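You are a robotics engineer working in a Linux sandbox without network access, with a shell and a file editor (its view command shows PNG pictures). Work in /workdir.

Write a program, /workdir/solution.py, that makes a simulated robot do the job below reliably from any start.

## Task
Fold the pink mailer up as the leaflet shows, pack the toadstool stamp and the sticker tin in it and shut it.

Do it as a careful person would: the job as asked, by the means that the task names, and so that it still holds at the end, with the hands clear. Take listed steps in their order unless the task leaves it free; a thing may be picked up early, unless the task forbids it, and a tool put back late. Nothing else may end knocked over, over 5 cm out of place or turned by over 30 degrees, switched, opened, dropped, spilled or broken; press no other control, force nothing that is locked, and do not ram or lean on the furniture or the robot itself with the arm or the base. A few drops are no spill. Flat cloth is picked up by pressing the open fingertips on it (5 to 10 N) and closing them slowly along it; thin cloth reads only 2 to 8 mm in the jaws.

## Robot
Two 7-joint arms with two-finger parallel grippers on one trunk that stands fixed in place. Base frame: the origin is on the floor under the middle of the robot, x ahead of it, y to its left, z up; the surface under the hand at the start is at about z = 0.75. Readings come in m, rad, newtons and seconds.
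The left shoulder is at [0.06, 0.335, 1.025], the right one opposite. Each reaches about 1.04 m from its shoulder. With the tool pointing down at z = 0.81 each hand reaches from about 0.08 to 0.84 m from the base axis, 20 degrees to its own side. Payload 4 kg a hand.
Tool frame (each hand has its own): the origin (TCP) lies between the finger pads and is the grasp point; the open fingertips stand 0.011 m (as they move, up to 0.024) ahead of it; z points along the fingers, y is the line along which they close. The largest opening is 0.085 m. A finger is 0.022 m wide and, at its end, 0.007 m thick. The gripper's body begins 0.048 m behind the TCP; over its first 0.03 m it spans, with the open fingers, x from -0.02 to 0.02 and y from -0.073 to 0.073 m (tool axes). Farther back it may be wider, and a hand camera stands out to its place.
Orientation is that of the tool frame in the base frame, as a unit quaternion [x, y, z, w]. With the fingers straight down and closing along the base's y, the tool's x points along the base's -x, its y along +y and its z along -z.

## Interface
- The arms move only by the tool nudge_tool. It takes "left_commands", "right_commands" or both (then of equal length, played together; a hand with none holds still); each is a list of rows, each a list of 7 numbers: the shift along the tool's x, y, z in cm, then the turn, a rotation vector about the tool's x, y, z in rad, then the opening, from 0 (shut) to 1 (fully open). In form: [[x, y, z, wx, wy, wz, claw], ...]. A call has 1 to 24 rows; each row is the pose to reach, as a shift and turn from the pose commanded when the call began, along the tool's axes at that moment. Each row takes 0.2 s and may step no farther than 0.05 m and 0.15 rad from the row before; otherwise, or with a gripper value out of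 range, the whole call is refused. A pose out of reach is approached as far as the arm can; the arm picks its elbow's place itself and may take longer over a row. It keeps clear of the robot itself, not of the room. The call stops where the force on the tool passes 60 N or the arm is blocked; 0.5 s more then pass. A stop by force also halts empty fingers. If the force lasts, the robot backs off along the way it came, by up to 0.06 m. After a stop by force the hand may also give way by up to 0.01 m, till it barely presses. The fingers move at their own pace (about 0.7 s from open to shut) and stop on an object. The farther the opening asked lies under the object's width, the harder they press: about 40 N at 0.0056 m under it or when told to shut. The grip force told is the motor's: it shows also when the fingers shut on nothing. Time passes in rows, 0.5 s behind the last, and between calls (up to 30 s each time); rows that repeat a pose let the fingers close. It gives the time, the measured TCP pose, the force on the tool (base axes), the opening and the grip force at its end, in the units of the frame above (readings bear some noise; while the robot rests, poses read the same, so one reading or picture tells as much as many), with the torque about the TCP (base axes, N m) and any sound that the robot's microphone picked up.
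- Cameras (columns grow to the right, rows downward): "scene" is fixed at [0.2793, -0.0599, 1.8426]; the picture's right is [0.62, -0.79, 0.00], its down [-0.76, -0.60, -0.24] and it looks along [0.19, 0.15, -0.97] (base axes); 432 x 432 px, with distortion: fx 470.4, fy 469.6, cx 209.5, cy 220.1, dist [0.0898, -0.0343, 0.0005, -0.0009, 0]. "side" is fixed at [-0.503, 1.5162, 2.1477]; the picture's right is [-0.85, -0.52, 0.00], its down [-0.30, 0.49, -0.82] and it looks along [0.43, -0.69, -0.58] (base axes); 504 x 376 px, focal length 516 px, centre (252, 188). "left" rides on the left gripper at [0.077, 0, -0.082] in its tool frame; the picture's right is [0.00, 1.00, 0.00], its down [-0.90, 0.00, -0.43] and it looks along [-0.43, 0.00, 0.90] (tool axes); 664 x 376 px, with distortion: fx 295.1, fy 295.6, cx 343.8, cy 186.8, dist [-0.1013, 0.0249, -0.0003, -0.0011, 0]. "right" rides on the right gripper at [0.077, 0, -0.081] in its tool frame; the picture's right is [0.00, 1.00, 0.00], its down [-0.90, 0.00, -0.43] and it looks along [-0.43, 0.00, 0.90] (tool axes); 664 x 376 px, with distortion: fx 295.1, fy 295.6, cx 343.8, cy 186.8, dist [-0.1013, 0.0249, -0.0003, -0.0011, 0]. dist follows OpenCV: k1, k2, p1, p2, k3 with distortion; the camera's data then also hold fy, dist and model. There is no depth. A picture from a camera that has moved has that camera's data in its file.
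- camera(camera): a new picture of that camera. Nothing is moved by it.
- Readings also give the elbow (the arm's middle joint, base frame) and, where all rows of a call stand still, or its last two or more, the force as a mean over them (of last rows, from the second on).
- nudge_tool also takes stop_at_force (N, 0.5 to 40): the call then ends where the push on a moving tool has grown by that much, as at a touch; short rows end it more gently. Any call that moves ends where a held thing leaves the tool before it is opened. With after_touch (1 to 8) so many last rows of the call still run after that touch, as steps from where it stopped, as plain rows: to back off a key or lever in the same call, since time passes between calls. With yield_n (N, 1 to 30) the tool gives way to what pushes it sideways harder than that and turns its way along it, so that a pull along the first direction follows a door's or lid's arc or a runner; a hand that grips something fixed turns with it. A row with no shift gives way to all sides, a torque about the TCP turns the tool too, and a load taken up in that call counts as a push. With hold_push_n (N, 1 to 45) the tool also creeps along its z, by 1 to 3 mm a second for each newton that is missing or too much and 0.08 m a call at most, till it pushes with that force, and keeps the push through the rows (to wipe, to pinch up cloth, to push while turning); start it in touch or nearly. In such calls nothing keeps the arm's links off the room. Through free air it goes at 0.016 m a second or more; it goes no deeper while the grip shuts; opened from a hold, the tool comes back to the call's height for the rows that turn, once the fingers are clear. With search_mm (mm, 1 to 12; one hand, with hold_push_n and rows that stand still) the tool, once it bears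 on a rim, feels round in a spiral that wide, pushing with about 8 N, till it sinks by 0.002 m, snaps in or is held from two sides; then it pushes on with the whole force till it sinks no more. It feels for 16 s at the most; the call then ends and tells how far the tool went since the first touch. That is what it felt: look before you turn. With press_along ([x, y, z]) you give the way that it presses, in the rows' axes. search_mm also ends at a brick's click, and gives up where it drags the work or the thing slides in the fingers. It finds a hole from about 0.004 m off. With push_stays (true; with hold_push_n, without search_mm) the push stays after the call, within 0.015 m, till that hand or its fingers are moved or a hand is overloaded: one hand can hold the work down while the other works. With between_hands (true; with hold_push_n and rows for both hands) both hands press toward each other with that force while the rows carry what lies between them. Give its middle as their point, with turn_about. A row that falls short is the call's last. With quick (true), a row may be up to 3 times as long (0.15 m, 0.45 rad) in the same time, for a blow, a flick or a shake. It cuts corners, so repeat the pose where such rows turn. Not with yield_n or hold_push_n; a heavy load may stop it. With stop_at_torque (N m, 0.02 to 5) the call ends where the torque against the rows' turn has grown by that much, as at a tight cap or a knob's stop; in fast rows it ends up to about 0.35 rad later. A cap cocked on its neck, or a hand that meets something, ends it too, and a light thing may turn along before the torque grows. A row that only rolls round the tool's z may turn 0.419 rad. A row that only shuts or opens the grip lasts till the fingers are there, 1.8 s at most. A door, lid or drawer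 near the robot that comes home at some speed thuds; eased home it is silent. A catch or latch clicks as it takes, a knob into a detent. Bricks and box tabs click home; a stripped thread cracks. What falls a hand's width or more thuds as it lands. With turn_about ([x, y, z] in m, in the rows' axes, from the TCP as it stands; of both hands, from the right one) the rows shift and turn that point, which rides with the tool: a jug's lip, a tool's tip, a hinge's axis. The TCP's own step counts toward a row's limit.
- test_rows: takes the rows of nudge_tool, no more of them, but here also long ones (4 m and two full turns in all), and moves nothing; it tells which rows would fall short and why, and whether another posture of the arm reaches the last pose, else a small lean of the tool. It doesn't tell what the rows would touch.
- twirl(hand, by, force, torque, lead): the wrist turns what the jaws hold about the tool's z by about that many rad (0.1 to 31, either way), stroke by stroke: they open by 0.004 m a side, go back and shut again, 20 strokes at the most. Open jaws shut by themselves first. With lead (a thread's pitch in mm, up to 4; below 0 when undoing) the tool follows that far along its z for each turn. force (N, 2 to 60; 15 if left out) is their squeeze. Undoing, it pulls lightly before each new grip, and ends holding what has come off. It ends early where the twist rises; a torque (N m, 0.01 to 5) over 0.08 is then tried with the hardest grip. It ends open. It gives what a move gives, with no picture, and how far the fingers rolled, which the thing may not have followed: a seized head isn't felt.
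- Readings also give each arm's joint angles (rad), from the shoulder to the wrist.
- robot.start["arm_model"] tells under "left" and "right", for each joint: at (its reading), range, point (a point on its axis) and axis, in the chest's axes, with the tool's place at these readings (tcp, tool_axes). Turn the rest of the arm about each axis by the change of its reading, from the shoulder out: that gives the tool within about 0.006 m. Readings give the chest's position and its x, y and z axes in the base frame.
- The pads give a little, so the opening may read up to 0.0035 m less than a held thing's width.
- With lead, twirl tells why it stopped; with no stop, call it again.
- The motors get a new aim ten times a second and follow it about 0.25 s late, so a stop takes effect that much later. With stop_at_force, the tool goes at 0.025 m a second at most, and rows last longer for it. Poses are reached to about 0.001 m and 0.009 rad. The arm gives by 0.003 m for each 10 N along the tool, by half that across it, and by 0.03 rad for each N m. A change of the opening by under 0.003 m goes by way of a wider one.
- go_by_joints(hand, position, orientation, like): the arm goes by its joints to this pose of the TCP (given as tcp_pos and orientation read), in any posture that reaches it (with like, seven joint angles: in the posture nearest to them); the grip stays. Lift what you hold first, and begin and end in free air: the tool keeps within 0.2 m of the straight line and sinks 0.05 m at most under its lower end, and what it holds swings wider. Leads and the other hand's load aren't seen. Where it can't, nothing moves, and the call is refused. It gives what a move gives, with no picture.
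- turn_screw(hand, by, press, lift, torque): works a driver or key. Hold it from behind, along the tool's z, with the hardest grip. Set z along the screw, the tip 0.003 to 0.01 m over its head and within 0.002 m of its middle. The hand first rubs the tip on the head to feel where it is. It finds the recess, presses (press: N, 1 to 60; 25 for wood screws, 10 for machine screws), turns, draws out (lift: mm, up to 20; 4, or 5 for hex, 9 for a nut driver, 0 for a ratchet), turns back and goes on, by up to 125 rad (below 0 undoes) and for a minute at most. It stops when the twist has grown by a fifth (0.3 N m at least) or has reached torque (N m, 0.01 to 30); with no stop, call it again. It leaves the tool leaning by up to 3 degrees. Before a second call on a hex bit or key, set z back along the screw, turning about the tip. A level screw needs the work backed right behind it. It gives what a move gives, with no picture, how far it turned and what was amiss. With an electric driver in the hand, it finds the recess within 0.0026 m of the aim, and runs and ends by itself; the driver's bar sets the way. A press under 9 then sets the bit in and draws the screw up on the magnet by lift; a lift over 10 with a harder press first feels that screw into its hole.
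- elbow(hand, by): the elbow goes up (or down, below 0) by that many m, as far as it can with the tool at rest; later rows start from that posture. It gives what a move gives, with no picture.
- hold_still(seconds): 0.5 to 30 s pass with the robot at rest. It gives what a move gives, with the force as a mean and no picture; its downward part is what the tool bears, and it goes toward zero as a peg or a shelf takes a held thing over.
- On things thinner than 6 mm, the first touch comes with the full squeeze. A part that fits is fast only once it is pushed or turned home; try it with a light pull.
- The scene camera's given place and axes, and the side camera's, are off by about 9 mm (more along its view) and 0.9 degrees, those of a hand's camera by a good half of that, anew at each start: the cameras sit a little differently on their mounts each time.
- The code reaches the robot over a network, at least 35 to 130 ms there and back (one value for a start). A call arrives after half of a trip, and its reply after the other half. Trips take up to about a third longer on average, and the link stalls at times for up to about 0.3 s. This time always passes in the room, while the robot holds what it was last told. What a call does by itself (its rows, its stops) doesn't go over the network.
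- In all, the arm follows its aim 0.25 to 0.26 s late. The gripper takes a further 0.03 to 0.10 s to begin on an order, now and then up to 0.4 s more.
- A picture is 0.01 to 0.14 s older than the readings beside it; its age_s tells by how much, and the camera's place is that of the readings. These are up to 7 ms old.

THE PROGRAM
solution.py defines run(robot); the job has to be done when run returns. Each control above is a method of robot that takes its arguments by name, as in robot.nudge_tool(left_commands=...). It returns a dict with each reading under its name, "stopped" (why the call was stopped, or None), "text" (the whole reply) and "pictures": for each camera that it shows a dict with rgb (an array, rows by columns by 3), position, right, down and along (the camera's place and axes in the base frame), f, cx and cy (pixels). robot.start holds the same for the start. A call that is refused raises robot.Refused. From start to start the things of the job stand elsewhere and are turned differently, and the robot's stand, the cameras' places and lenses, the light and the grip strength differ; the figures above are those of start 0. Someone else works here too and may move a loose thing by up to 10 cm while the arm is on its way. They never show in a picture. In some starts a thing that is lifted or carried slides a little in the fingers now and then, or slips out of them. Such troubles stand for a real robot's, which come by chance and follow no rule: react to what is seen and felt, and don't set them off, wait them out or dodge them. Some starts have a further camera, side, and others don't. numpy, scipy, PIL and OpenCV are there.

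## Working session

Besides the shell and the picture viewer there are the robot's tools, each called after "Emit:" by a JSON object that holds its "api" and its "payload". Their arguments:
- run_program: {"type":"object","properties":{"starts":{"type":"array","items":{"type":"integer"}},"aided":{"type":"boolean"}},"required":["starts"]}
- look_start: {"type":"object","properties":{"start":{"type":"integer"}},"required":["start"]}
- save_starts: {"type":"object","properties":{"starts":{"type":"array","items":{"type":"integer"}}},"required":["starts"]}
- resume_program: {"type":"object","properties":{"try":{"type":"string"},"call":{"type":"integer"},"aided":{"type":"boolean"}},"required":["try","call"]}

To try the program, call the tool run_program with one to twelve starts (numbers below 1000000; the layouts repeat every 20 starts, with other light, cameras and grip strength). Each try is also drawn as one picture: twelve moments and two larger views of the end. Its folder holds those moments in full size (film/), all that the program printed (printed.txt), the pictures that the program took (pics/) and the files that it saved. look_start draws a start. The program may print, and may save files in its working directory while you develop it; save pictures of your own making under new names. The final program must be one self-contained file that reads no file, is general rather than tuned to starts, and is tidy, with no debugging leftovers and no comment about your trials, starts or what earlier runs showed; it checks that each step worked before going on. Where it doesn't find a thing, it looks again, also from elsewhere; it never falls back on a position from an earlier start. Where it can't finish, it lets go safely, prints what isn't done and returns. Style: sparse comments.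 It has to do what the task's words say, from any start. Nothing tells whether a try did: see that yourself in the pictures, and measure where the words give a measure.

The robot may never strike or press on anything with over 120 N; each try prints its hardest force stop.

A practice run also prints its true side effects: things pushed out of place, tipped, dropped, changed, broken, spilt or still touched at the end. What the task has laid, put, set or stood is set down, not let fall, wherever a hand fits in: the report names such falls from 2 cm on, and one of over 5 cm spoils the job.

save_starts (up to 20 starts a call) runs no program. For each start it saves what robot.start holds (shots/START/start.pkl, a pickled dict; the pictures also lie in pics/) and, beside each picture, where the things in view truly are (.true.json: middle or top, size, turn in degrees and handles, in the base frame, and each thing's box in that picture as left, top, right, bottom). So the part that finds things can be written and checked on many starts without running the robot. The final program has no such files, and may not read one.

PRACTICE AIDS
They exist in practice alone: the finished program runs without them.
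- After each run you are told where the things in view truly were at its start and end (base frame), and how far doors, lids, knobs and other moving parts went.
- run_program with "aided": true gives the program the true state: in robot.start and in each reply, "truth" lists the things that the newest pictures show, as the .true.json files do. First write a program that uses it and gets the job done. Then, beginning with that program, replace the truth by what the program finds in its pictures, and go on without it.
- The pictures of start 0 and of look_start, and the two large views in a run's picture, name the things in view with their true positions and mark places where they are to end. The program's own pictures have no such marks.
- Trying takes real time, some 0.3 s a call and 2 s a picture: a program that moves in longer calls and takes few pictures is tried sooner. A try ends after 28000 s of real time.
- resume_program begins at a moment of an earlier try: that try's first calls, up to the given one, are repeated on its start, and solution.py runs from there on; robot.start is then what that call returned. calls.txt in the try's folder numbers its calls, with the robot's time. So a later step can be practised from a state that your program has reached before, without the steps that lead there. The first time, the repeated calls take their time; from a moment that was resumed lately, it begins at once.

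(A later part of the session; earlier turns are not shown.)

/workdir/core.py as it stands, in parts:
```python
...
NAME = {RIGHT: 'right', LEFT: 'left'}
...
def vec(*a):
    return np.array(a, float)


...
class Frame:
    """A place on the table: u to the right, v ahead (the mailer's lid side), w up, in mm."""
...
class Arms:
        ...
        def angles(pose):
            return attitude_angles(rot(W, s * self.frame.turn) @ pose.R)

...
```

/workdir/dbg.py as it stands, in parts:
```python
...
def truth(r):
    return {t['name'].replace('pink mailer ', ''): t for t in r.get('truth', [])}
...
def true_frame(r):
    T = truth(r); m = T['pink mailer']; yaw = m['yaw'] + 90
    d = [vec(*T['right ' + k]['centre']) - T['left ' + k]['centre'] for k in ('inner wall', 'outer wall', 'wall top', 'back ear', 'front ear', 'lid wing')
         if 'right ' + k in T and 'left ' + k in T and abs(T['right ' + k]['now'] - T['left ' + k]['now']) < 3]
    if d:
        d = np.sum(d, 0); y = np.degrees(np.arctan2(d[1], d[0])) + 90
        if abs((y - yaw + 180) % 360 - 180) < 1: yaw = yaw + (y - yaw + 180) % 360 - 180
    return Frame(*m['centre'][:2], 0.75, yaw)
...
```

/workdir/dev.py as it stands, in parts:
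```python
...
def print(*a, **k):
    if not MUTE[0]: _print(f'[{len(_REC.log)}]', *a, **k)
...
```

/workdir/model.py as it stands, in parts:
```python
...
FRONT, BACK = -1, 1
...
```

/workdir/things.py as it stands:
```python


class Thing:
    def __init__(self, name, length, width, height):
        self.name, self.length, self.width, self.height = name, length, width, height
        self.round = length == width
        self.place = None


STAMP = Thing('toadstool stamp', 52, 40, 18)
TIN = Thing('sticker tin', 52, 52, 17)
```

```bash
cd /workdir && sed -i 's/return Frame(\*m\[.centre.\]\[:2\], 0.75, yaw)/return Frame(*m["centre"][:2], (yaw + 180) % 360 - 180)/' dbg.py && cat >> dbg.py <<'E'
TRUE_NAMES = {'lid': 'lid', 'tuck flap': 'tuck', 'front wall': ('wall', FRONT), 'back wall': ('wall', BACK)}
for _s, _n in NAME.items():
    TRUE_NAMES.update({_n + ' back ear': ('ear', _s, BACK), _n + ' front ear': ('ear', _s, FRONT), _n + ' lid wing': ('wing', _s),
                       _n + ' outer wall': ('outer', _s), _n + ' wall top': ('top', _s), _n + ' inner wall': ('inner', _s)})
E
cat > teyes.py <<'E'


class Eyes:
    def __init__(s, robot):
        s.robot = robot; s.angles = {}; s.views = []; s.T = {}; s.frame = None
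    def take(s, *cameras):
        out = []
        for c in cameras:
            r = s.robot.camera(camera=c); out.append(r['pictures'][c])
            s.T.update({t['name']: t for t in r['truth']})
        return out
    def look(s):
        s.T = {}; s.views = s.take('scene', 'left', 'right')
    def find_blank(s):
        s.frame = true_frame({'truth': list(s.T.values())})
    def calibrate(s, v): pass
    def follow(s, near, expected):
        r = {'truth': list(s.T.values())}; s.frame = true_frame(r); s.angles.update(expected)
        T = truth(r); s.angles.update({v: T[k]['now'] for k, v in TRUE_NAMES.items() if k in T})
        print('look', angles(r), 'missing', [k for k in TRUE_NAMES if k not in T])
    def mailer_moved(s):
        s.take('scene'); m = s.T['pink mailer']
        return np.linalg.norm(vec(*m['centre'][:2]) - s.frame.origin[:2]) > 0.008
    def spot(s, t):
        if t.name in s.T: t.place = Frame(*s.T[t.name]['centre'][:2], s.T[t.name]['yaw'])
        else: print('not in truth', t.name)
    def inspect(s, t, c):
        s.take(c); s.spot(t)
E
./mk.sh "core.py model.py things.py dbg.py teyes.py steps.py job.py"
```

```text
(no output)
```

Emit:
{"api": "run_program", "payload": {"starts": [1,9,4,15], "aided": true}}

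```text
start 1: the program ran to its end; ended at 615 s after 326 calls; force stops 0; side effects: none; picture: runs/027_start1/film.png
truly, at the start (base frame, m): pink mailer middle [0.538, 0.055, 0.751], turned 163.0 degrees; toadstool stamp middle [0.472, 0.282, 0.759], turned 106.0 degrees; pink mailer inside top [0.537, 0.051, 0.753], turned 163.0 degrees; sticker tin middle [0.496, -0.25, 0.758], turned 150.0 degrees; pink mailer tuck flap middle [0.467, -0.177, 0.751], turned to -0.0 degrees (shut 90.0, open 0.0); pink mailer lid middle [0.49, -0.102, 0.751], turned to -0.0 degrees (shut 90.0, open 0.0); pink mailer left lid wing middle [0.584, -0.132, 0.751], turned to 0.0 degrees (shut 90.0, open 0.0); pink mailer right front ear middle [0.459, 0.165, 0.751], turned to -0.0 degrees (shut 90.0, open 0.0); pink mailer right lid wing middle [0.396, -0.074, 0.751], turned to 0.0 degrees (shut 90.0, open 0.0); pink mailer back wall middle [0.514, -0.025, 0.751], turned to -0.0 degrees (shut 90.0, open 0.0); pink mailer left back ear middle [0.618, -0.055, 0.751], turned to 0.0 degrees (shut 90.0, open 0.0); pink mailer front wall middle [0.563, 0.134, 0.751], turned to 0.0 degrees (shut 90.0, open 0.0); pink mailer right outer wall middle [0.426, 0.09, 0.751], turned to -0.0 degrees (shut 90.0, open 0.0); pink mailer right wall top middle [0.394, 0.099, 0.751], turned to 0.0 degrees (shut 90.0, open 0.0); pink mailer right back ear middle [0.411, 0.009, 0.751], turned to 0.0 degrees (shut 90.0, open 0.0); pink mailer right inner wall middle [0.364, 0.109, 0.751], turned to 0.0 degrees (shut 90.0, open 0.0)
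truly, at the end (base frame, m): pink mailer middle [0.528, 0.071, 0.751], turned -87.0 degrees; toadstool stamp middle [0.55, 0.436, 0.759], turned 107.0 degrees; pink mailer inside top [0.532, 0.071, 0.753], turned -87.0 degrees; sticker tin middle [0.514, -0.263, 0.758], turned 130.0 degrees; pink mailer left lid wing middle [0.593, 0.172, 0.862], turned to -1.2 degrees (shut 90.0, open 0.0); pink mailer left inner wall middle [0.521, 0.23, 0.815], turned to 1.2 degrees (shut 90.0, open 0.0); pink mailer right lid wing middle [0.601, -0.025, 0.862], turned to 0.0 degrees (shut 90.0, open 0.0); pink mailer right inner wall middle [0.533, -0.039, 0.814], turned to 69.8 degrees (shut 90.0, open 0.0); pink mailer right wall top middle [0.534, -0.062, 0.794], turned to 33.1 degrees (shut 90.0, open 0.0); pink mailer left wall top middle [0.522, 0.206, 0.793], turned to 1.1 degrees (shut 90.0, open 0.0); pink mailer tuck flap middle [0.608, 0.074, 0.938], turned to 0.9 degrees (shut 90.0, open 0.0); pink mailer right outer wall middle [0.533, -0.039, 0.771], turned to 42.0 degrees (shut 90.0, open 0.0); pink mailer left outer wall middle [0.523, 0.182, 0.771], turned to 40.9 degrees (shut 90.0, open 0.0); pink mailer right back ear middle [0.565, -0.014, 0.782], turned to 86.2 degrees (shut 90.0, open 0.0); pink mailer left back ear middle [0.558, 0.159, 0.782], turned to 86.7 degrees (shut 90.0, open 0.0); pink mailer right front ear middle [0.499, -0.015, 0.781], turned to 90.3 degrees (shut 90.0, open 0.0)
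truly, parts that move: pink mailer tuck flap turns from 90 (shut) to 0 (open) degrees: -0 at the start, -0.1 to 3.7 on the way, 0.9 at the end; pink mailer lid turns from 90 (shut) to 0 (open) degrees: -0 at the start, -3.2 to 10 on the way, -1.5 at the end; pink mailer left lid wing turns from 90 (shut) to 0 (open) degrees: 0 at the start, -1.3 to 0 on the way, -1.2 at the end; pink mailer right front ear turns from 90 (shut) to 0 (open) degrees: -0 at the start, -36.1 to 171.1 on the way, 90.3 at the end; pink mailer right lid wing turns from 90 (shut) to 0 (open) degrees: 0 at the start, 0 to 0 on the way, 0 at the end; pink mailer back wall turns from 90 (shut) to 0 (open) degrees: -0 at the start, -0 to 151.2 on the way, 82.7 at the end; pink mailer left back ear turns from 90 (shut) to 0 (open) degrees: 0 at the start, -34.7 to 166 on the way, 86.7 at the end; pink mailer front wall turns from 90 (shut) to 0 (open) degrees: 0 at the start, 0 to 151.9 on the way, 86 at the end
eld thing left the tool; the commanded pose is now the measured one
[297] look 524,70 1 t0 lbe=87 liw=1 llw=-1 low=41 lwt=1 rbe=83 rfe=90 riw=70 row=46 rwt=33 tf=1 missing ['lid', 'front wall', 'back wall', 'left front ear']
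[297] > click the right inner wall home
[301] ear 2.7 l [86.  26.9 31. ] F [-0.2  0.  -0.1] 525,71 2 t0 bw=82 fw=86 lbe=90 lfe=90 liw=1 llw=-1 low=41 lwt=1 l=-2 rbe=83 rfe=90 tf=1
[303] pressed l [85.8 27.  30.7] F [ 0.8 -2.3  6.9] 525,71 2 t0 bw=82 fw=86 lbe=90 lfe=90 liw=1 llw=-1 low=41 lwt=1 l=-2 rbe=83 rfe=90 tf=1
[304] pressed l [85.7 26.9 30.7] F [ 1.  -1.7  9.7] 525,71 2 t0 bw=83 fw=86 lbe=90 lfe=90 liw=1 llw=-1 low=41 lwt=1 l=-2 rbe=83 rfe=90 tf=1
[306] poke r [ 42.5 -61.6  38.9] F [ 0.4 -0.7  0.3] 527,70 3 t0 bw=83 fw=93 lbe=89 lfe=90 liw=1 llw=-1 low=41 lwt=1 l=-2 rfe=90 riw=70 row=46
[309] 92 r [126.8  -4.   99.7] F [-0.3 -0.1  0.2] 527,70 3 t0 bw=83 lbe=89 lfe=90 liw=1 llw=-1 low=41 lwt=1 rfe=90 riw=70 row=46 rwt=33
[310] 144 r [92.6 -1.7 21.6] F [4.  1.7 7.9] 529,73 3 t0 bw=84 lbe=90 lfe=90 liw=1 llw=-1 low=41 lwt=1 rbe=88 rfe=90 riw=68 row=46 rwt=53
[311] shut 66.3 r [82.8 -4.5 27.2] F [ 2.  -0.2  4.2] 528,73 2 t0 bw=84 lbe=90 lfe=90 liw=1 llw=-1 low=41 lwt=1 rbe=86 rfe=90 riw=72 row=60 rwt=45
[312] shut 62.6 r [84.9 -4.3 27.3] F [ 1.3 -0.2  3.7] 528,73 2 t0 bw=84 lbe=90 lfe=90 liw=1 llw=-1 low=41 lwt=1 rbe=84 rfe=90 riw=73 row=56 rwt=45
[313] shut 62.6 r [85.3 -4.4 27.4] F [ 0.6 -0.2  4.3] 528,73 2 t0 bw=84 lbe=90 lfe=90 liw=1 llw=-1 low=41 lwt=1 rbe=83 rfe=90 riw=73 row=56 rwt=45
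[314] shut 62.5 r [86.1 -4.4 27.6] F [-0.2 -0.8  4.2] 528,73 2 t0 bw=84 lbe=90 lfe=90 liw=1 llw=-1 low=41 lwt=1 rbe=83 rfe=90 riw=73 row=55 rwt=44
[315] shut 62.3 r [86.5 -4.3 27.7] F [ 0.6 -0.9  4.4] 528,73 2 t0 bw=84 lbe=90 lfe=90 liw=1 llw=-1 low=41 lwt=1 rbe=83 rfe=90 riw=74 row=55 rwt=44
[316] down 64.5 r [85.6 -3.8 23.5] F [ 0.5 -0.6  6.3] 528,73 2 t0 bw=84 lbe=90 lfe=90 liw=1 llw=-1 low=41 lwt=1 rbe=83 rfe=90 riw=77 row=55 rwt=41
[317]   STOP stopped in row 4 (right hand): the held thing left the tool; the commanded pose is now the measured one
[319]   STOP stopped in row 4 (right hand): the held thing left the tool; the commanded pose is now the measured one
[326] look 528,71 3 t0 lbe=87 liw=1 llw=-1 low=41 lwt=1 rbe=86 rfe=90 riw=70 row=42 rwt=33 missing ['lid', 'front wall', 'back wall', 'left front ear']
[326] Stopped: could not click the right inner wall home. Not done: fold the side walls, pack the stamp and the tin, shut the lid.

start 9: the program ran to its end; ended at 167 s after 106 calls; force stops 0; side effects: none; picture: runs/027_start9/film.png
truly, at the start (base frame, m): pink mailer middle [0.449, 0.018, 0.751], turned 3.0 degrees; toadstool stamp middle [0.37, 0.422, 0.759], turned 1.0 degrees; pink mailer inside top [0.449, 0.022, 0.753], turned 3.0 degrees; sticker tin middle [0.473, -0.186, 0.758], turned 130.0 degrees; pink mailer tuck flap middle [0.437, 0.26, 0.751], turned to -0.0 degrees (shut 90.0, open 0.0); pink mailer lid middle [0.441, 0.183, 0.751], turned to -0.0 degrees (shut 90.0, open 0.0); pink mailer right lid wing middle [0.539, 0.188, 0.751], turned to 0.0 degrees (shut 90.0, open 0.0); pink mailer back wall middle [0.445, 0.101, 0.751], turned to -0.0 degrees (shut 90.0, open 0.0); pink mailer right back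 ear middle [0.553, 0.105, 0.751], turned to 0.0 degrees (shut 90.0, open 0.0); pink mailer left lid wing middle [0.343, 0.178, 0.751], turned to 0.0 degrees (shut 90.0, open 0.0); pink mailer right front ear middle [0.561, -0.058, 0.751], turned to -0.0 degrees (shut 90.0, open 0.0); pink mailer front wall middle [0.453, -0.064, 0.751], turned to 0.0 degrees (shut 90.0, open 0.0); pink mailer left back ear middle [0.337, 0.095, 0.751], turned to 0.0 degrees (shut 90.0, open 0.0); pink mailer right outer wall middle [0.567, 0.024, 0.751], turned to -0.0 degrees (shut 90.0, open 0.0); pink mailer left front ear middle [0.345, -0.068, 0.751], turned to -0.0 degrees (shut 90.0, open 0.0); pink mailer right wall top middle [0.6, 0.026, 0.751], turned to 0.0 degrees (shut 90.0, open 0.0)
truly, at the end (base frame, m): pink mailer middle [0.514, 0.069, 0.751], turned -90.0 degrees; toadstool stamp middle [0.37, 0.422, 0.759], turned 1.0 degrees; pink mailer inside top [0.518, 0.069, 0.753], turned -90.0 degrees; sticker tin middle [0.473, -0.395, 0.758], turned 130.0 degrees; pink mailer left lid wing middle [0.582, 0.168, 0.862], turned to 0.0 degrees (shut 90.0, open 0.0); pink mailer right lid wing middle [0.581, -0.03, 0.862], turned to 0.0 degrees (shut 90.0, open 0.0); pink mailer tuck flap middle [0.59, 0.069, 0.939], turned to 1.3 degrees (shut 90.0, open 0.0); pink mailer right inner wall middle [0.514, -0.114, 0.753], turned to -0.0 degrees (shut 90.0, open 0.0); pink mailer left inner wall middle [0.515, 0.252, 0.752], turned to -0.0 degrees (shut 90.0, open 0.0); pink mailer left back ear middle [0.579, 0.176, 0.778], turned to -16.7 degrees (shut 90.0, open 0.0); pink mailer right back ear middle [0.578, -0.038, 0.778], turned to -16.7 degrees (shut 90.0, open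 0.0); pink mailer left wall top middle [0.515, 0.22, 0.752], turned to -0.0 degrees (shut 90.0, open 0.0); pink mailer right wall top middle [0.514, -0.082, 0.752], turned to 0.7 degrees (shut 90.0, open 0.0); pink mailer lid middle [0.582, 0.069, 0.862], turned to 0.9 degrees (shut 90.0, open 0.0); pink mailer left outer wall middle [0.515, 0.187, 0.752], turned to 0.0 degrees (shut 90.0, open 0.0); pink mailer right outer wall middle [0.514, -0.049, 0.752], turned to 0.4 degrees (shut 90.0, open 0.0)
truly, parts that move: pink mailer tuck flap turns from 90 (shut) to 0 (open) degrees: -0 at the start, -0 to 3.8 on the way, 1.3 at the end; pink mailer lid turns from 90 (shut) to 0 (open) degrees: -0 at the start, -0 to 10.3 on the way, 0.9 at the end; pink mailer right lid wing turns from 90 (shut) to 0 (open) degrees: 0 at the start, 0 to 0 on the way, 0 at the end; pink mailer back wall turns from 90 (shut) to 0 (open) degrees: -0 at the start, -0 to 151.8 on the way, 82.5 at the end; pink mailer right back ear turns from 90 (shut) to 0 (open) degrees: 0 at the start, -36.1 to 0 on the way, -16.7 at the end; pink mailer left lid wing turns from 90 (shut) to 0 (open) degrees: 0 at the start, 0 to 0 on the way, 0 at the end; pink mailer right front ear turns from 90 (shut) to 0 (open) degrees: -0 at the start, -0 to 0.2 on the way, 0.2 at the end; pink mailer front wall turns from 90 (shut) to 0 (open) degrees: 0 at the start, 0 to 0.3 on the way, 0.3 at the end
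8 93 t0 
[23] set r [   7.8 -346.2    5.2] F [-0.1  0.1  2.3] 449,18 93 t0 
[29] look 449,18 93 t0  missing ['right inner wall', 'left outer wall', 'left wall top', 'left inner wall']
[29] > slide the mailer within reach
[33] squeeze r [  25.8 -124.4   -0.2] F [ 0.4 -5.1  1.1] 449,17 93 t0 
[33] squeeze l [ 15.9 278.7  -0.3] F [0.6 5.7 0.5] 449,17 93 t0 
[34] slid r [  25.  -123.5   -0.2] F [ 0.2 -4.8  1.4] 410,-50 54 t0 
[40] look 410,-51 54 t0  missing ['right back ear', 'right lid wing', 'left front ear', 'left inner wall']
[40] > lift the back wall
[45] held r [ 13.3 -23.    6.8] F [ 0.7 -2.6 21.7] 410,-51 54 t0 
[48] in 2.4 l [ -0.9 281.9  -0.1] F [-0.1  3.1  0.8] 410,-51 54 t0 
[49] in 2.9 l [ -0.9 281.9  -0.1] F [0.1 3.8 0.9] 410,-51 54 t0 
[50] yaw l [  0.5 281.6   4.8] F [-0.8  5.1 -0.1] 409,-51 54 t0 bw=1 l=2
[51] ramp l [  0.4 271.1   9.9] F [-0.3  2.4  0.1] 409,-51 54 t0 bw=4 l=4
[53] up l [  0.   48.4 192.2] F [-0.4  0.9 -0.1] 409,-51 54 t0 bw=87 l=10 tf=4
[63] look 409,-51 54 t0 bw=40 tf=1 missing ['left front ear', 'left outer wall', 'left wall top', 'left inner wall']
[63] > move the sticker tin out of the way
[68] picked 51.4 r [ 214.5 -187.     5.3] F [ 0.  -0.3  0.1] 409,-51 54 t0 bw=40 tf=1
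[72] set r [ 253.7 -241.4    4.1] F [ 0.2 -0.3  0.5] 409,-51 54 t0 bw=40 tf=1
[79] look 409,-51 54 t0 bw=40 tf=1 missing ['left front ear', 'left outer wall', 'left wall top', 'left inner wall']
[79] > stand the back wall up
[84] held r [138.7 -24.7   8.7] F [ 0.9 -2.  17. ] 409,-51 54 t0 bw=38 tf=1
[87] 135 l [22.2 33.2 33.4] F [-0.3  1.   2.6] 409,-51 54 t0 bw=134
[88] 12 l [12.9 28.8 26.2] F [ 9.2  8.7 17.9] 408,-53 55 t0 bw=144 lbe=-14 rbe=-14
[89] 21 l [13.  27.1 23.5] F [11.8  7.8 29. ] 408,-53 55 t0 bw=148 lbe=-25 rbe=-25
[90] 27 l [12.5 25.9 21.1] F [14.8  7.  37.5] 408,-53 55 t0 bw=152 lbe=-36 rbe=-36
[97] look 405,-55 56 t0 bw=85 lbe=-17 l=1 rbe=-17 tf=1 missing ['left front ear', 'left outer wall', 'left wall top', 'left inner wall']
[97] > slide the mailer within reach
[102] grip 2.8 l [ 25.6  70.5 188.4] F [0.2 0.2 0.1] 404,-56 56 t0 bw=84 lbe=-17 l=1 rbe=-17
[103] slid l [ 25.2  69.8 187.9] F [-0.  -0.1  0.3] 514,69 0 t0 bw=82 lbe=-17 rbe=-17 tf=1
[106]   !! left hand out of reach, approa row 11 (row 11: joint 1, 7 at its end (1 is at the shoulder); short by 0.009 m and 0.14 rad)
[106] Stopped: a pose was out of reach. Not done: fold the front and back walls, fold the ears, fold the side walls, pack the stamp and the tin, shut the lid.

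start 4: the program ran to its end; ended at 195 s after 119 calls; force stops 0; side effects: none; picture: runs/027_start4/film.png
truly, at the start (base frame, m): pink mailer middle [0.438, 0.109, 0.751], turned -86.0 degrees; toadstool stamp middle [0.602, 0.379, 0.759], turned 171.0 degrees; pink mailer inside top [0.442, 0.11, 0.753], turned -86.0 degrees; sticker tin middle [0.493, -0.228, 0.758], turned 48.0 degrees; pink mailer right inner wall middle [0.449, -0.073, 0.751], turned to 0.0 degrees (shut 90.0, open 0.0); pink mailer right back ear middle [0.526, 0.006, 0.751], turned to 0.0 degrees (shut 90.0, open 0.0); pink mailer right wall top middle [0.448, -0.041, 0.751], turned to 0.0 degrees (shut 90.0, open 0.0); pink mailer right outer wall middle [0.445, -0.008, 0.751], turned to -0.0 degrees (shut 90.0, open 0.0); pink mailer right lid wing middle [0.609, 0.021, 0.751], turned to 0.0 degrees (shut 90.0, open 0.0); pink mailer left inner wall middle [0.427, 0.292, 0.751], turned to 0.0 degrees (shut 90.0, open 0.0); pink mailer left wall top middle [0.429, 0.26, 0.751], turned to 0.0 degrees (shut 90.0, open 0.0); pink mailer left back ear middle [0.513, 0.223, 0.751], turned to 0.0 degrees (shut 90.0, open 0.0); pink mailer right front ear middle [0.363, -0.004, 0.751], turned to -0.0 degrees (shut 90.0, open 0.0); pink mailer left outer wall middle [0.431, 0.227, 0.751], turned to -0.0 degrees (shut 90.0, open 0.0); pink mailer back wall middle [0.521, 0.115, 0.751], turned to -0.0 degrees (shut 90.0, open 0.0); pink mailer left lid wing middle [0.597, 0.218, 0.751], turned to 0.0 degrees (shut 90.0, open 0.0)
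truly, at the end (base frame, m): pink mailer middle [0.517, 0.073, 0.751], turned -90.0 degrees; toadstool stamp middle [0.551, 0.454, 0.759], turned 171.0 degrees; pink mailer inside top [0.521, 0.073, 0.753], turned -90.0 degrees; sticker tin middle [0.494, -0.395, 0.758], turned 48.0 degrees; pink mailer left lid wing middle [0.584, 0.171, 0.862], turned to 0.0 degrees (shut 90.0, open 0.0); pink mailer right lid wing middle [0.584, -0.026, 0.862], turned to 0.0 degrees (shut 90.0, open 0.0); pink mailer tuck flap middle [0.593, 0.073, 0.939], turned to 0.8 degrees (shut 90.0, open 0.0); pink mailer right inner wall middle [0.517, -0.11, 0.752], turned to -0.0 degrees (shut 90.0, open 0.0); pink mailer left inner wall middle [0.517, 0.256, 0.752], turned to -0.0 degrees (shut 90.0, open 0.0); pink mailer left back ear middle [0.58, 0.18, 0.779], turned to -14.0 degrees (shut 90.0, open 0.0); pink mailer right back ear middle [0.58, -0.035, 0.779], turned to -14.0 degrees (shut 90.0, open 0.0); pink mailer left wall top middle [0.517, 0.224, 0.752], turned to -0.0 degrees (shut 90.0, open 0.0); pink mailer right wall top middle [0.517, -0.078, 0.752], turned to 0.5 degrees (shut 90.0, open 0.0); pink mailer lid middle [0.584, 0.073, 0.862], turned to 0.8 degrees (shut 90.0, open 0.0); pink mailer left outer wall middle [0.517, 0.191, 0.752], turned to 0.1 degrees (shut 90.0, open 0.0); pink mailer right outer wall middle [0.517, -0.045, 0.752], turned to 0.4 degrees (shut 90.0, open 0.0)
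truly, parts that move: pink mailer right inner wall turns from 90 (shut) to 0 (open) degrees: 0 at the start, 0 to 0 on the way, -0 at the end; pink mailer right back ear turns from 90 (shut) to 0 (open) degrees: 0 at the start, -32.3 to 0.3 on the way, -14 at the end; pink mailer right wall top turns from 90 (shut) to 0 (open) degrees: 0 at the start, 0 to 0.6 on the way, 0.5 at the end; pink mailer right outer wall turns from 90 (shut) to 0 (open) degrees: -0 at the start, -0.1 to 0.4 on the way, 0.4 at the end; pink mailer right lid wing turns from 90 (shut) to 0 (open) degrees: 0 at the start, 0 to 0 on the way, 0 at the end; pink mailer left inner wall turns from 90 (shut) to 0 (open) degrees: 0 at the start, 0 to 0 on the way, -0 at the end; pink mailer left wall top turns from 90 (shut) to 0 (open) degrees: 0 at the start, 0 to 0 on the way, -0 at the end; pink mailer left back ear turns from 90 (shut) to 0 (open) degrees: 0 at the start, -32.3 to 0.3 on the way, -14 at the end
2.0 r [340.   34.6   6.6] F [ 0.3  0.  -0.1] 438,109 4 t0 
[39] set r [407.   30.3   5.6] F [-0.1 -0.6  2.5] 438,109 4 t0 
[46] look 438,109 4 t0  missing ['lid', 'tuck flap', 'front wall', 'right lid wing']
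[46] > slide the mailer within reach
[50] squeeze r [145.  80.  -0.] F [ 4.1 -0.3  1.7] 439,109 4 t0 
[50] squeeze l [145.5  77.7  -0. ] F [4.2 0.1 0.4] 439,109 4 t0 
[51] slid r [144.9  78.6  -0.4] F [ 3.6 -0.   0.5] 410,-49 54 t0 
[57] look 410,-49 54 t0  missing ['right back ear', 'right lid wing', 'left front ear', 'left inner wall']
[57] > lift the back wall
[62] held r [ 11.9 -22.6   6.7] F [-0.5 -1.1 22.9] 410,-49 54 t0 
[65] in 2.4 l [ -0.3 281.5  -0.4] F [1.  2.5 2.3] 410,-49 54 t0 
[66] in 3.3 l [ -0.4 281.3  -0.3] F [1.1 3.3 2.6] 410,-49 54 t0 
[67] yaw l [  1.8 281.2   3.7] F [-0.2  4.7  0.7] 410,-50 54 t0 bw=1 l=1
[68] ramp l [  0.5 270.4   9.9] F [0.  2.8 0.1] 410,-50 54 t0 bw=4 l=4
[70] up l [  1.   48.5 191.7] F [0.5 0.7 0.2] 410,-50 54 t0 bw=87 l=10 tf=4
[77] look 410,-50 54 t0 bw=40 tf=1 missing ['left front ear', 'left outer wall', 'left wall top', 'left inner wall']
[77] > move the sticker tin out of the way
[82] picked 51.8 r [ 210.  -149.7    5.9] F [-0.2  0.   0.2] 410,-50 54 t0 bw=40 tf=1
[85] set r [ 270.4 -229.3    4.9] F [0.1 0.1 0.6] 410,-50 54 t0 bw=40 tf=1
[92] look 410,-50 54 t0 bw=40 tf=1 missing ['left front ear', 'left outer wall', 'left wall top', 'left inner wall']
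[92] > stand the back wall up
[97] held r [139.2 -24.9   8.4] F [ 0.7 -2.4 16.5] 410,-50 54 t0 bw=40 tf=1
[100] 135 l [22.6 33.2 34.5] F [-0.2  1.4  2.5] 409,-50 54 t0 bw=132 l=1
[101] 12 l [12.3 27.  26.4] F [ 6.6  6.3 16.1] 407,-54 56 t0 bw=143 lbe=-12 rbe=-12
[102] 21 l [11.3 25.6 23.4] F [ 9.5  5.1 26.3] 407,-54 56 t0 bw=147 lbe=-23 rbe=-23
[103] 27 l [11.  24.5 21.2] F [10.6  4.5 33. ] 407,-55 56 t0 bw=150 lbe=-32 rbe=-32
[110] look 404,-57 57 t0 bw=84 lbe=-14 rbe=-14 tf=1 missing ['left front ear', 'left outer wall', 'left wall top', 'left inner wall']
[110] > slide the mailer within reach
[115] grip 3.1 l [ 24.   71.4 187.8] F [ 0.1 -0.1  0.2] 403,-57 58 t0 bw=84 lbe=-14 rbe=-14
[116] slid l [ 26.1  72.5 187.2] F [0.2 0.1 0.3] 517,73 0 t0 bw=83 lbe=-14 rbe=-14
[119]   !! left hand out of reach, approa row 11 (row 11: joint 1, 7 at its end (1 is at the shoulder); short by 0.009 m and 0.14 rad)
[119] Stopped: a pose was out of reach. Not done: fold the front and back walls, fold the ears, fold the side walls, pack the stamp and the tin, shut the lid.

start 15: the program ran to its end; ended at 539 s after 275 calls; force stops 0; side effects: none; picture: runs/027_start15/film.png
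truly, at the start (base frame, m): pink mailer middle [0.447, 0.014, 0.751], turned -44.0 degrees; toadstool stamp middle [0.471, 0.405, 0.759], turned -132.0 degrees; pink mailer inside top [0.449, 0.017, 0.753], turned -44.0 degrees; sticker tin middle [0.444, -0.412, 0.758], turned -4.0 degrees; pink mailer left back ear middle [0.426, 0.148, 0.751], turned to 0.0 degrees (shut 90.0, open 0.0); pink mailer left lid wing middle [0.491, 0.201, 0.751], turned to 0.0 degrees (shut 90.0, open 0.0); pink mailer left outer wall middle [0.362, 0.097, 0.751], turned to -0.0 degrees (shut 90.0, open 0.0); pink mailer right front ear middle [0.468, -0.12, 0.751], turned to -0.0 degrees (shut 90.0, open 0.0); pink mailer left wall top middle [0.338, 0.119, 0.751], turned to 0.0 degrees (shut 90.0, open 0.0); pink mailer left inner wall middle [0.315, 0.142, 0.751], turned to 0.0 degrees (shut 90.0, open 0.0); pink mailer back wall middle [0.505, 0.074, 0.751], turned to -0.0 degrees (shut 90.0, open 0.0); pink mailer lid middle [0.561, 0.132, 0.751], turned to -0.0 degrees (shut 90.0, open 0.0); pink mailer front wall middle [0.389, -0.045, 0.751], turned to 0.0 degrees (shut 90.0, open 0.0); pink mailer right outer wall middle [0.531, -0.068, 0.751], turned to -0.0 degrees (shut 90.0, open 0.0); pink mailer right wall top middle [0.555, -0.091, 0.751], turned to 0.0 degrees (shut 90.0, open 0.0); pink mailer right inner wall middle [0.578, -0.113, 0.751], turned to 0.0 degrees (shut 90.0, open 0.0)
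truly, at the end (base frame, m): pink mailer middle [0.531, 0.075, 0.751], turned -86.0 degrees; toadstool stamp middle [0.471, 0.405, 0.759], turned -132.0 degrees; pink mailer inside top [0.535, 0.075, 0.753], turned -86.0 degrees; sticker tin middle [0.444, -0.412, 0.758], turned -4.0 degrees; pink mailer left lid wing middle [0.595, 0.177, 0.862], turned to -0.1 degrees (shut 90.0, open 0.0); pink mailer left inner wall middle [0.521, 0.234, 0.814], turned to 1.2 degrees (shut 90.0, open 0.0); pink mailer right lid wing middle [0.607, -0.019, 0.862], turned to 0.0 degrees (shut 90.0, open 0.0); pink mailer right inner wall middle [0.538, -0.028, 0.816], turned to 70.9 degrees (shut 90.0, open 0.0); pink mailer right wall top middle [0.539, -0.053, 0.799], turned to 32.1 degrees (shut 90.0, open 0.0); pink mailer left wall top middle [0.523, 0.21, 0.792], turned to 1.1 degrees (shut 90.0, open 0.0); pink mailer tuck flap middle [0.612, 0.08, 0.938], turned to 0.7 degrees (shut 90.0, open 0.0); pink mailer right outer wall middle [0.538, -0.033, 0.774], turned to 48.4 degrees (shut 90.0, open 0.0); pink mailer left outer wall middle [0.524, 0.185, 0.771], turned to 40.7 degrees (shut 90.0, open 0.0); pink mailer left back ear middle [0.56, 0.163, 0.783], turned to 87.3 degrees (shut 90.0, open 0.0); pink mailer right back ear middle [0.571, -0.009, 0.783], turned to 86.9 degrees (shut 90.0, open 0.0); pink mailer right front ear middle [0.505, -0.012, 0.781], turned to 89.9 degrees (shut 90.0, open 0.0)
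truly, parts that move: pink mailer left back ear turns from 90 (shut) to 0 (open) degrees: 0 at the start, -33.6 to 166.5 on the way, 87.3 at the end; pink mailer left lid wing turns from 90 (shut) to 0 (open) degrees: 0 at the start, -0.1 to 0 on the way, -0.1 at the end; pink mailer left outer wall turns from 90 (shut) to 0 (open) degrees: -0 at the start, -0.1 to 86.6 on the way, 40.7 at the end; pink mailer right front ear turns from 90 (shut) to 0 (open) degrees: -0 at the start, -38.6 to 172 on the way, 89.9 at the end; pink mailer left wall top turns from 90 (shut) to 0 (open) degrees: 0 at the start, -0.9 to 6.6 on the way, 1.1 at the end; pink mailer left inner wall turns from 90 (shut) to 0 (open) degrees: 0 at the start, -0.1 to 5.9 on the way, 1.2 at the end; pink mailer back wall turns from 90 (shut) to 0 (open) degrees: -0 at the start, -0 to 151 on the way, 82 at the end; pink mailer lid turns from 90 (shut) to 0 (open) degrees: -0 at the start, -0.8 to 9.7 on the way, -0.8 at the end
 lwt=1 rbe=84 rfe=90 riw=78 row=50 rwt=40
[238] shut 44.0 r [84.8 -3.  26.9] F [0.4 0.7 4. ] 527,73 3 t0 bw=82 lbe=89 lfe=90 liw=1 low=41 lwt=1 rbe=84 rfe=90 riw=78 row=50 rwt=40
[239] down 44.7 r [85.6 -2.9 25.6] F [ 2.9 -1.6 11.7] 527,73 3 t0 bw=82 lbe=89 lfe=90 liw=1 low=41 lwt=1 rbe=82 rfe=90 riw=79 row=49 rwt=40
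[247] look 527,73 3 t0 lbe=87 liw=1 low=41 lwt=1 rbe=89 rfe=90 riw=71 row=52 rwt=32 missing ['lid', 'front wall', 'back wall', 'left front ear']
[247] > click the right inner wall home
[251] ear 2.8 l [85.7 26.  31.6] F [-0.1  0.2 -0.1] 528,74 3 t0 bw=81 fw=86 lbe=90 lfe=90 liw=1 low=41 lwt=1 rbe=89 rfe=90
[253] pressed l [85.6 26.1 30.8] F [-0.  -0.6  6. ] 528,73 3 t0 bw=81 fw=86 lbe=90 lfe=90 liw=1 low=41 lwt=1 rbe=89 rfe=90
[254] pressed l [85.6 26.  30.7] F [ 0.4 -2.7 10.4] 528,73 3 t0 bw=82 fw=86 lbe=90 lfe=90 liw=1 low=41 lwt=1 rbe=89 rfe=90
[256] poke r [ 40.  -60.5  42.1] F [ 0.7 -0.7  0.5] 531,72 5 t0 bw=82 fw=93 lbe=88 lfe=90 liw=1 low=41 lwt=1 rfe=90 riw=71 row=52 rwt=32
[259] 92 r [125.3  -3.  102.9] F [-0.3  0.1  0. ] 531,72 4 t0 bw=82 lbe=88 lfe=90 liw=1 low=41 lwt=1 rfe=90 riw=71 row=52 rwt=32
[260] 144 r [88.7  1.  24.9] F [2.  1.6 5.8] 532,75 4 t0 bw=82 lbe=89 lfe=90 liw=1 low=41 lwt=1 rbe=88 rfe=90 riw=77 row=52 rwt=42
[261] shut 45.3 r [80.5 -0.9 27.2] F [ 2.6 -0.2  4.6] 532,75 4 t0 bw=83 lbe=89 lfe=90 liw=1 low=41 lwt=1 rbe=90 rfe=90 riw=78 row=52 rwt=41
[262] shut 42.2 r [82.8 -0.8 27.2] F [1.  0.6 4.9] 532,75 4 t0 bw=83 lbe=89 lfe=90 liw=1 low=41 lwt=1 rbe=85 rfe=90 riw=78 row=49 rwt=41
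[263] shut 41.2 r [83.7 -0.8 27.6] F [-0.3  0.7  3.6] 532,75 4 t0 bw=83 lbe=89 lfe=90 liw=1 low=41 lwt=1 rbe=82 rfe=90 riw=78 row=48 rwt=41
[264] shut 40.9 r [84.  -0.9 27.7] F [-0.4  0.7  4.7] 532,75 4 t0 bw=83 lbe=89 lfe=90 liw=1 low=41 lwt=1 rbe=81 rfe=90 riw=79 row=47 rwt=40
[265] shut 40.9 r [84.  -1.  27.6] F [-0.1  0.6  4.9] 532,75 4 t0 bw=83 lbe=89 lfe=90 liw=1 low=41 lwt=1 rbe=82 rfe=90 riw=79 row=47 rwt=40
[266] down 41.5 r [85.1 -0.7 26.4] F [ 2.5 -1.7 12.6] 532,75 4 t0 bw=83 lbe=89 lfe=90 liw=1 low=41 lwt=1 rbe=80 rfe=90 riw=80 row=46 rwt=40
[267]   STOP stopped in row 5 (right hand): the held thing left the tool; the commanded pose is now the measured one
[275] look 531,75 4 t0 lbe=87 liw=1 low=41 lwt=1 rbe=87 rfe=90 riw=71 row=48 rwt=32 missing ['lid', 'front wall', 'back wall', 'left front ear']
[275] Stopped: could not click the right inner wall home. Not done: fold the side walls, pack the stamp and the tin, shut the lid.
```

```bash
cd /workdir; ls runs/027_start1; grep -n "" runs/027_start1/printed.txt | sed -n '1,200p' | cut -c1-170 | awk '/click the right/{c++} c<2' | tail -75
```

```text
calls.txt
film
film.png
log.pkl
pics
printed.txt
solution.py
25:[78] up r [ -0.5  48.3 192.6] F [-0.1  1.   0.5] 411,50 -54 t0 bw=87 l=10 tf=4
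26:[85] look 411,50 -54 t0 bw=40 tf=1 missing ['right front ear', 'right wall top', 'right inner wall', 'left back ear']
27:[85] > stand the back wall up
28:[91] held l [139.4 -23.9   8.5] F [ 0.3 -0.9 17.7] 411,50 -54 t0 bw=40 tf=1
29:[94] 135 r [22.9 33.2 33.2] F [0.  2.4 1.6] 411,50 -54 t0 bw=133 l=1
30:[95] 12 r [12.3 27.4 26.8] F [ 8.2  7.5 17. ] 409,53 -56 t0 bw=143 lbe=-13 rbe=-13
31:[96] 21 r [11.8 25.8 24. ] F [10.9  6.6 27.9] 409,53 -56 t0 bw=148 lbe=-24 rbe=-24
32:[97] 27 r [11.  24.7 21.8] F [12.1  6.  33.6] 409,53 -56 t0 bw=151 lbe=-35 rbe=-35
33:[104] look 407,55 -57 t0 bw=85 lbe=-16 l=1 rbe=-16 tf=1 missing ['right front ear', 'right outer wall', 'right wall top', 'right inner wall']
34:[104] > slide the mailer within reach
35:[109] grip 2.7 r [ 24.6  70.3 188.3] F [ 0.4 -0.   0. ] 407,56 -57 t0 bw=84 lbe=-16 rbe=-16
36:[110] slid r [ 25.4  69.9 188.7] F [ 0.  -0.2  0.1] 516,70 0 t0 bw=83 lbe=-16 rbe=-16 tf=1
37:[117] look 515,70 0 t0 lbe=-16 rbe=-16 tf=1 missing ['front wall', 'back wall', 'right front ear', 'left front ear']
38:[117] > lift the front wall
39:[123] held l [23.3 -2.5  8. ] F [ 0.1 -1.2 30.6] 516,69 0 t0 bw=82 lbe=-16 rbe=-16
40:[126] in 4.8 r [   1.  -124.6   -0.3] F [ 1.9 -4.9  2.3] 516,69 0 t0 bw=82 lbe=-16 rbe=-16
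41:[127] in 6.6 r [   1.  -124.6   -0.3] F [ 1.6 -7.   3.5] 516,69 0 t0 bw=82 lbe=-16 rbe=-16
42:[128] yaw r [  -1.5 -123.6    3.5] F [ 0.9 -7.2  1.6] 516,69 0 t0 bw=82 fw=7 lbe=-16 rbe=-16
43:[129] ramp r [  -1.2 -115.3    6.4] F [-0.4 -7.3 -1.5] 516,69 0 t0 bw=82 fw=17 lbe=-16 rbe=-16
44:[130] up r [ -1.2 -65.1  36.6] F [-0.4 -5.   1.2] 517,69 0 t0 bw=82 fw=86 lbe=-16 rbe=-16
45:[136] look 516,70 0 t0 lbe=-16 rbe=-16 tf=1 missing ['front wall', 'back wall', 'right outer wall', 'left front ear']
46:[136] > stand the front wall up
47:[141] held l [118.8  26.    8.9] F [ 2.8 -1.9 28.4] 517,70 0 t0 bw=82 fw=43 lbe=-16 lwt=1 rbe=-16 tf=1
48:[143] 135 r [-21.7 -33.8  38.1] F [ 0.1 -3.   1.2] 518,69 1 t0 bw=82 fw=130 lbe=-16 lwt=1
49:[144] 12 r [-22.1 -25.5  29.7] F [ 2.8 -7.8 15.4] 518,69 1 t0 bw=82 fw=144 lbe=-16 lfe=-12 lwt=1 rbe=-16 rfe=-12
50:[145] 21 r [-22.  -23.   26.2] F [ 4.9 -7.7 23.7] 519,69 1 t0 bw=82 fw=148 lbe=-16 lfe=-25 lwt=1 rbe=-16 rfe=-25
51:[146] 27 r [-21.9 -21.3  23.7] F [ 5.6 -6.3 28. ] 519,69 1 t0 bw=82 fw=152 lbe=-16 lfe=-36 lwt=1 rbe=-16 rfe=-36
52:[153] look 518,69 1 t0 lbe=-16 lfe=-16 lwt=1 rbe=-16 rfe=-16 tf=1 missing ['front wall', 'back wall', 'right outer wall', 'left outer wall']
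53:[153] > fold the right ears in
54:[158] held l [152.1  -9.5   5.8] F [ 0.7 -1.2 22.5] 519,69 1 t0 bw=82 fw=86 lbe=-16 lfe=-16 tf=1
55:[164] swung r [51.9 36.3 11.2] F [-0.  -0.3  0.2] 518,69 1 t0 bw=74 fw=86 lbe=-16 lfe=-16 liw=1 rbe=165 rfe=-16
56:[167] off r [140.2  13.2 100.2] F [-0.2  0.5  0.3] 519,69 1 t0 lbe=-16 lfe=-16 liw=1 rbe=86 rfe=-16
57:[170] swung r [ 51.7 -36.9   8.3] F [0.3 0.5 0.2] 518,69 1 t0 bw=74 fw=80 lbe=-16 lfe=-16 liw=1 rbe=86 rfe=171
58:[171] off r [126.  -29.4 105.9] F [-0.  -0.2  0.4] 518,69 1 t0 lbe=-16 lfe=-16 liw=1 rbe=86 rfe=90
59:[176] look 518,69 1 t0 lbe=-16 lfe=-16 rbe=86 rfe=90 tf=1 missing ['lid', 'front wall', 'back wall', 'left outer wall']
60:[176] > fold the left ears in
61:[182] held r [153.2 -10.    5.9] F [ 0.3 -1.4 21.8] 518,69 1 t0 bw=74 fw=80 rbe=86 rfe=90 tf=1
62:[185] swung l [50.6 36.6 11.8] F [-0.1 -0.5  0.4] 518,69 1 t0 bw=75 fw=80 lbe=166 lfe=-16 rbe=86 rfe=90
63:[186] off l [140.3  12.7  99.9] F [-0.1 -0.9 -0.2] 518,69 1 t0 lbe=87 lfe=-16 rbe=86 rfe=90
64:[189] swung l [ 50.7 -37.6   8.7] F [0.8 0.9 0. ] 519,69 1 t0 bw=75 fw=78 lbe=87 lfe=172 rbe=86 rfe=90 riw=1
65:[190] off l [124.  -28.5 106.2] F [-0.2  0.5  0.1] 519,69 1 t0 lbe=87 lfe=91 rbe=86 rfe=90 riw=1
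66:[196] look 518,69 1 t0 lbe=87 lfe=91 rbe=86 rfe=90 tf=1 missing ['lid', 'front wall', 'back wall', 'left outer wall']
67:[196] > lift the right outer wall
68:[202] held l [18.4  0.1  6.1] F [ 0.3 -1.1 19.9] 519,69 1 t0 bw=75 fw=78 lbe=87 lfe=91 rbe=86 rfe=90
69:[205] in 2.4 r [227.2   1.8  -0.2] F [ 5.5 -0.5  3.4] 519,69 1 t0 bw=75 fw=78 lbe=87 lfe=91 rbe=86 rfe=90
70:[206] in 1.5 r [227.3   1.8  -0.2] F [ 4.1 -0.2  2.8] 519,69 1 t0 bw=75 fw=78 lbe=87 lfe=91 rbe=86 rfe=90
71:[207] yaw r [227.   -0.2   3.7] F [4.9 0.1 2.9] 519,69 1 t0 bw=75 fw=78 lbe=87 lfe=91 rbe=86 rfe=90 riw=1 row=2 rwt=1
72:[210]   !! the right upper arm leant on s 
73:[211]   !! the right upper arm leant on s 
74:[211] ramp r [212.    1.2  12. ] F [ 0.6 -0.2 -0.3] 519,69 1 t0 bw=75 fw=78 lbe=87 lfe=91 rbe=86 rfe=90 riw=6 row=8 rwt=6
75:[212]   !! the right upper arm leant on s 
76:[212] up r [ 95.7  -0.  101.8] F [0.8 0.3 0.1] 519,69 1 t0 bw=75 fw=78 lbe=87 lfe=91 rbe=89 rfe=90 riw=6 row=87 rwt=6
77:[222] look 518,69 1 t0 lbe=86 lfe=91 rbe=86 rfe=90 riw=1 row=42 rwt=1 tf=1 missing ['lid', 'front wall', 'back wall', 'left outer wall']
78:[222] > lift the left outer wall
79:[228] held r [17.3  1.1  6.5] F [ 1.  -1.2 17.7] 519,70 1 t0 bw=75 fw=78 lbe=86 lfe=91 rbe=86 rfe=90 riw=1 row=42 rwt=1
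80:[231] in 2.4 l [227.6   0.6  -0.1] F [5.9 0.6 2.4] 519,70 1 t0 bw=75 fw=78 lbe=86 lfe=91 rbe=86 rfe=90 row=42 rwt=1
81:[232] in 1.2 l [227.6   0.6  -0.1] F [4.3 0.5 2.4] 519,70 1 t0 bw=75 fw=78 lbe=86 lfe=91 rbe=86 rfe=90 row=42 rwt=1
82:[233] yaw l [227.   -0.9   3.6] F [4.9 1.2 1.4] 519,70 1 t0 bw=75 fw=78 lbe=86 lfe=91 liw=1 low=2 lwt=1 rbe=86 rfe=90 row=42 rwt=1
83:[234] ramp l [215.9  -0.7  10.2] F [ 0.6 -0.2 -0.1] 519,69 1 t0 bw=75 fw=78 lbe=86 lfe=91 liw=4 low=6 lwt=5 rbe=86 rfe=90 row=42 rwt=1
84:[235] up l [ 96.7  -0.3 101.8] F [ 0.5  0.1 -0.1] 519,69 1 t0 bw=75 fw=78 lbe=88 lfe=91 liw=6 low=87 lwt=6 rbe=86 rfe=90 row=42 rwt=1
85:[242] look 519,69 1 t0 lbe=87 liw=1 low=42 lwt=1 rbe=86 rfe=90 riw=1 row=42 rwt=1 tf=1 missing ['lid', 'front wall', 'back wall', 'left front ear']
86:[242] > click the right inner wall home
87:[246] ear 2.7 l [86.  25.6 31.9] F [-0.2 -0.2  0.2] 521,69 2 t0 bw=75 fw=78 lbe=89 lfe=91 liw=1 low=42 lwt=1 rbe=86 rfe=90 tf=1
88:[248] pressed l [85.7 24.4 29.9] F [ 0.8 -1.3  5.7] 521,69 2 t0 bw=77 fw=78 lbe=89 lfe=91 liw=1 low=41 lwt=1 rbe=86 rfe=90 tf=1
89:[249] pressed l [85.7 24.3 29.7] F [ 0.8 -2.7 10.1] 521,69 2 t0 bw=78 fw=78 lbe=89 lfe=91 liw=1 low=41 lwt=1 rbe=86 rfe=90 tf=1
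90:[251] poke r [ 40.  -60.   42.1] F [ 0.7 -0.8  0. ] 523,68 3 t0 bw=78 fw=93 lbe=88 lfe=91 liw=1 low=41 lwt=1 rbe=86 rfe=90 row=41
91:[254] 92 r [124.9  -2.8 102.2] F [0.5 0.1 0.2] 522,69 2 t1 bw=80 lbe=89 lfe=91 liw=1 low=41 lwt=1 rfe=90 riw=4 row=90 rwt=5
92:[255] 144 r [87.6 -2.5 18.4] F [-1.1  0.2  1. ] 522,69 1 t0 bw=80 lbe=90 lfe=91 liw=1 low=41 lwt=1 rbe=89 rfe=90 riw=88 row=88 rwt=59
93:[256] shut 33.8 r [79.8 -3.  21.6] F [-0.8  0.6  1.2] 523,69 2 t0 fw=86 lbe=89 lfe=91 liw=1 low=41 lwt=1 rbe=89 rfe=90 riw=98 row=88 rwt=57
94:[257] shut 22.3 r [82.6 -2.6 21.5] F [-1.6  0.4 -0.2] 524,68 3 t0 fw=86 lbe=88 lfe=91 liw=1 low=41 lwt=1 rbe=89 rfe=90 riw=109 row=89 rwt=55
95:[258] shut 16.6 r [83.5 -2.4 21.9] F [-0.3 -0.1 -0.2] 524,68 3 t0 fw=86 lbe=88 lfe=91 liw=1 low=41 lwt=1 rbe=90 rfe=90 riw=115 row=90 rwt=54
96:[259] shut 11.6 r [85.3 -2.7 21.7] F [ 2.1 -1.2  0.1] 524,68 3 t0 fw=86 lbe=88 lfe=91 liw=1 low=41 lwt=1 rbe=90 rfe=90 riw=121 row=90 rwt=56
97:[260] shut 9.5 r [85.8 -3.2 21.5] F [ 1.9 -1.6  0.4] 524,69 2 t0 bw=80 lbe=89 lfe=91 liw=1 low=41 lwt=1 rbe=90 rfe=90 riw=120 row=90 rwt=59
98:[261] down 9.5 r [85.7 -3.2 21.4] F [ 4.7 -4.9 10.7] 524,69 2 t0 bw=80 lbe=89 lfe=91 liw=1 low=41 lwt=1 rbe=90 rfe=90 riw=120 row=90 rwt=60
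99:[269] look 521,70 0 t0 lbe=87 lfe=91 liw=1 low=41 lwt=1 rbe=86 riw=70 row=52 rwt=32 tf=1 missing ['lid', 'front wall', 'back wall', 'right front ear']
```

```bash
cd /workdir && cat > lg.py <<'E'
import pickle,sys,numpy as np
np.set_printoptions(precision=2,suppress=True,linewidth=200)
def load(r): return pickle.load(open(f'runs/{r}/log.pkl','rb'))
if __name__=='__main__':
    d=load(sys.argv[1]); h=sys.argv[4]
    for i in range(int(sys.argv[2]),int(sys.argv[3])+1):
        n,k,r=d['log'][i-1]
        if isinstance(r,str): print(i,n,r); continue
        print(i,n,len(k.get(h+'_commands',[])),np.array(r[h+'_tcp_pos']),np.array(r[h+'_joint angles']),r[h+'_elbow'],[ (kk,v) for kk,v in r.items() if 'leant' in kk or 'reach' in kk])
E
python3 lg.py 027_start1 202 218 right; python3 lg.py 027_start9 97 106 left; grep -h "!!" runs/027*/printed.txt
```

```text
202 nudge_tool 0 [ 0.53 -0.17  1.02] [-0.27  0.72 -0.81  1.18  0.14  1.49  2.39] [0.3192, -0.413, 1.3484] []
203 nudge_tool 14 [ 0.52 -0.16  0.78] [ 0.16  0.78 -0.29  1.67  0.3   0.74  1.06] [0.3488, -0.2904, 1.3267] []
204 nudge_tool 6 [ 0.52 -0.16  0.77] [ 0.17  0.8  -0.28  1.68  0.31  0.7   1.05] [0.3575, -0.2857, 1.3181] []
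205 nudge_tool 7 [ 0.52 -0.16  0.77] [ 0.18  0.81 -0.27  1.67  0.31  0.71  1.03] [0.3541, -0.2797, 1.3156] []
206 nudge_tool 4 [ 0.52 -0.16  0.77] [ 0.18  0.81 -0.28  1.67  0.31  0.71  1.04] [0.3558, -0.2837, 1.3177] []
207 nudge_tool 13 [ 0.52 -0.16  0.77] [ 0.3   0.73 -0.15  1.82  0.34  0.51  0.83] [0.3293, -0.2556, 1.3369] []
208 nudge_tool 6 [ 0.52 -0.16  0.78] [-0.29  0.9  -0.64  1.77  0.15  0.54  1.33] [0.3723, -0.4327, 1.2893] []
209 elbow 0 [ 0.52 -0.16  0.78] [-0.23  0.86 -0.52  1.77 -0.03  0.53  1.49] [0.366, -0.4083, 1.3003] []
210 nudge_tool 3 [ 0.52 -0.15  0.78] [-0.44  0.99 -0.7   1.78 -0.08  0.52  1.66] [0.3749, -0.4853, 1.2619] [('the right upper arm leant on something, up to 16 N', '')]
211 nudge_tool 2 [ 0.52 -0.15  0.78] [-0.44  0.99 -0.7   1.78 -0.08  0.52  1.66] [0.3749, -0.4853, 1.2619] [('the right upper arm leant on something, up to 18 N', '')]
212 nudge_tool 20 [ 0.52 -0.04  0.87] [ 0.01  0.73 -0.54  1.63 -0.09  0.69  1.25] [0.3372, -0.3354, 1.343] [('the right upper arm leant on something, up to 19 N', '')]
213 nudge_tool 8 [ 0.52 -0.11  0.84] [-0.35  0.85 -0.72  1.76 -0.15  0.59  1.55] [0.3546, -0.4444, 1.3083] []
214 elbow 0 [ 0.52 -0.11  0.84] [-0.28  0.81 -0.6   1.76 -0.32  0.61  1.69] [0.3477, -0.4176, 1.3202] []
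215 nudge_tool 3 [ 0.52 -0.13  0.82] [-0.34  0.87 -0.61  1.77 -0.3   0.59  1.76] [0.3577, -0.4447, 1.297] []
216 elbow 0 [ 0.52 -0.13  0.82] [-0.26  0.83 -0.47  1.78 -0.47  0.62  1.91] [0.3562, -0.4172, 1.3079] []
217 nudge_tool 5 [ 0.52 -0.16  0.85] [-0.32  0.77 -0.48  1.76 -0.45  0.71  1.89] [0.3329, -0.4263, 1.329] []
218 nudge_tool 0 [ 0.52 -0.16  0.84] [-0.32  0.77 -0.48  1.76 -0.45  0.71  1.9 ] [0.3318, -0.4258, 1.3292] []
[210]   !! the right upper arm leant on s 
[211]   !! the right upper arm leant on s 
[212]   !! the right upper arm leant on s 
[119]   !! left hand out of reach, approa row 11 (row 11: joint 1, 7 at its end (1 is at the shoulder); short by 0.009 m and 0.14 rad)
[106]   !! left hand out of reach, approa row 11 (row 11: joint 1, 7 at its end (1 is at the shoulder); short by 0.009 m and 0.14 rad)Traceback (most recent call last):
  File "/workdir/lg.py", line 9, in <module>
    print(i,n,len(k.get(h+'_commands',[])),np.array(r[h+'_tcp_pos']),np.array(r[h+'_joint angles']),r[h+'_elbow'],[ (kk,v) for kk,v in r.items() if 'leant' in kk or 'reach' in kk])
                                                    ~^^^^^^^^^^^^^^
KeyError: 'left_tcp_pos'
```

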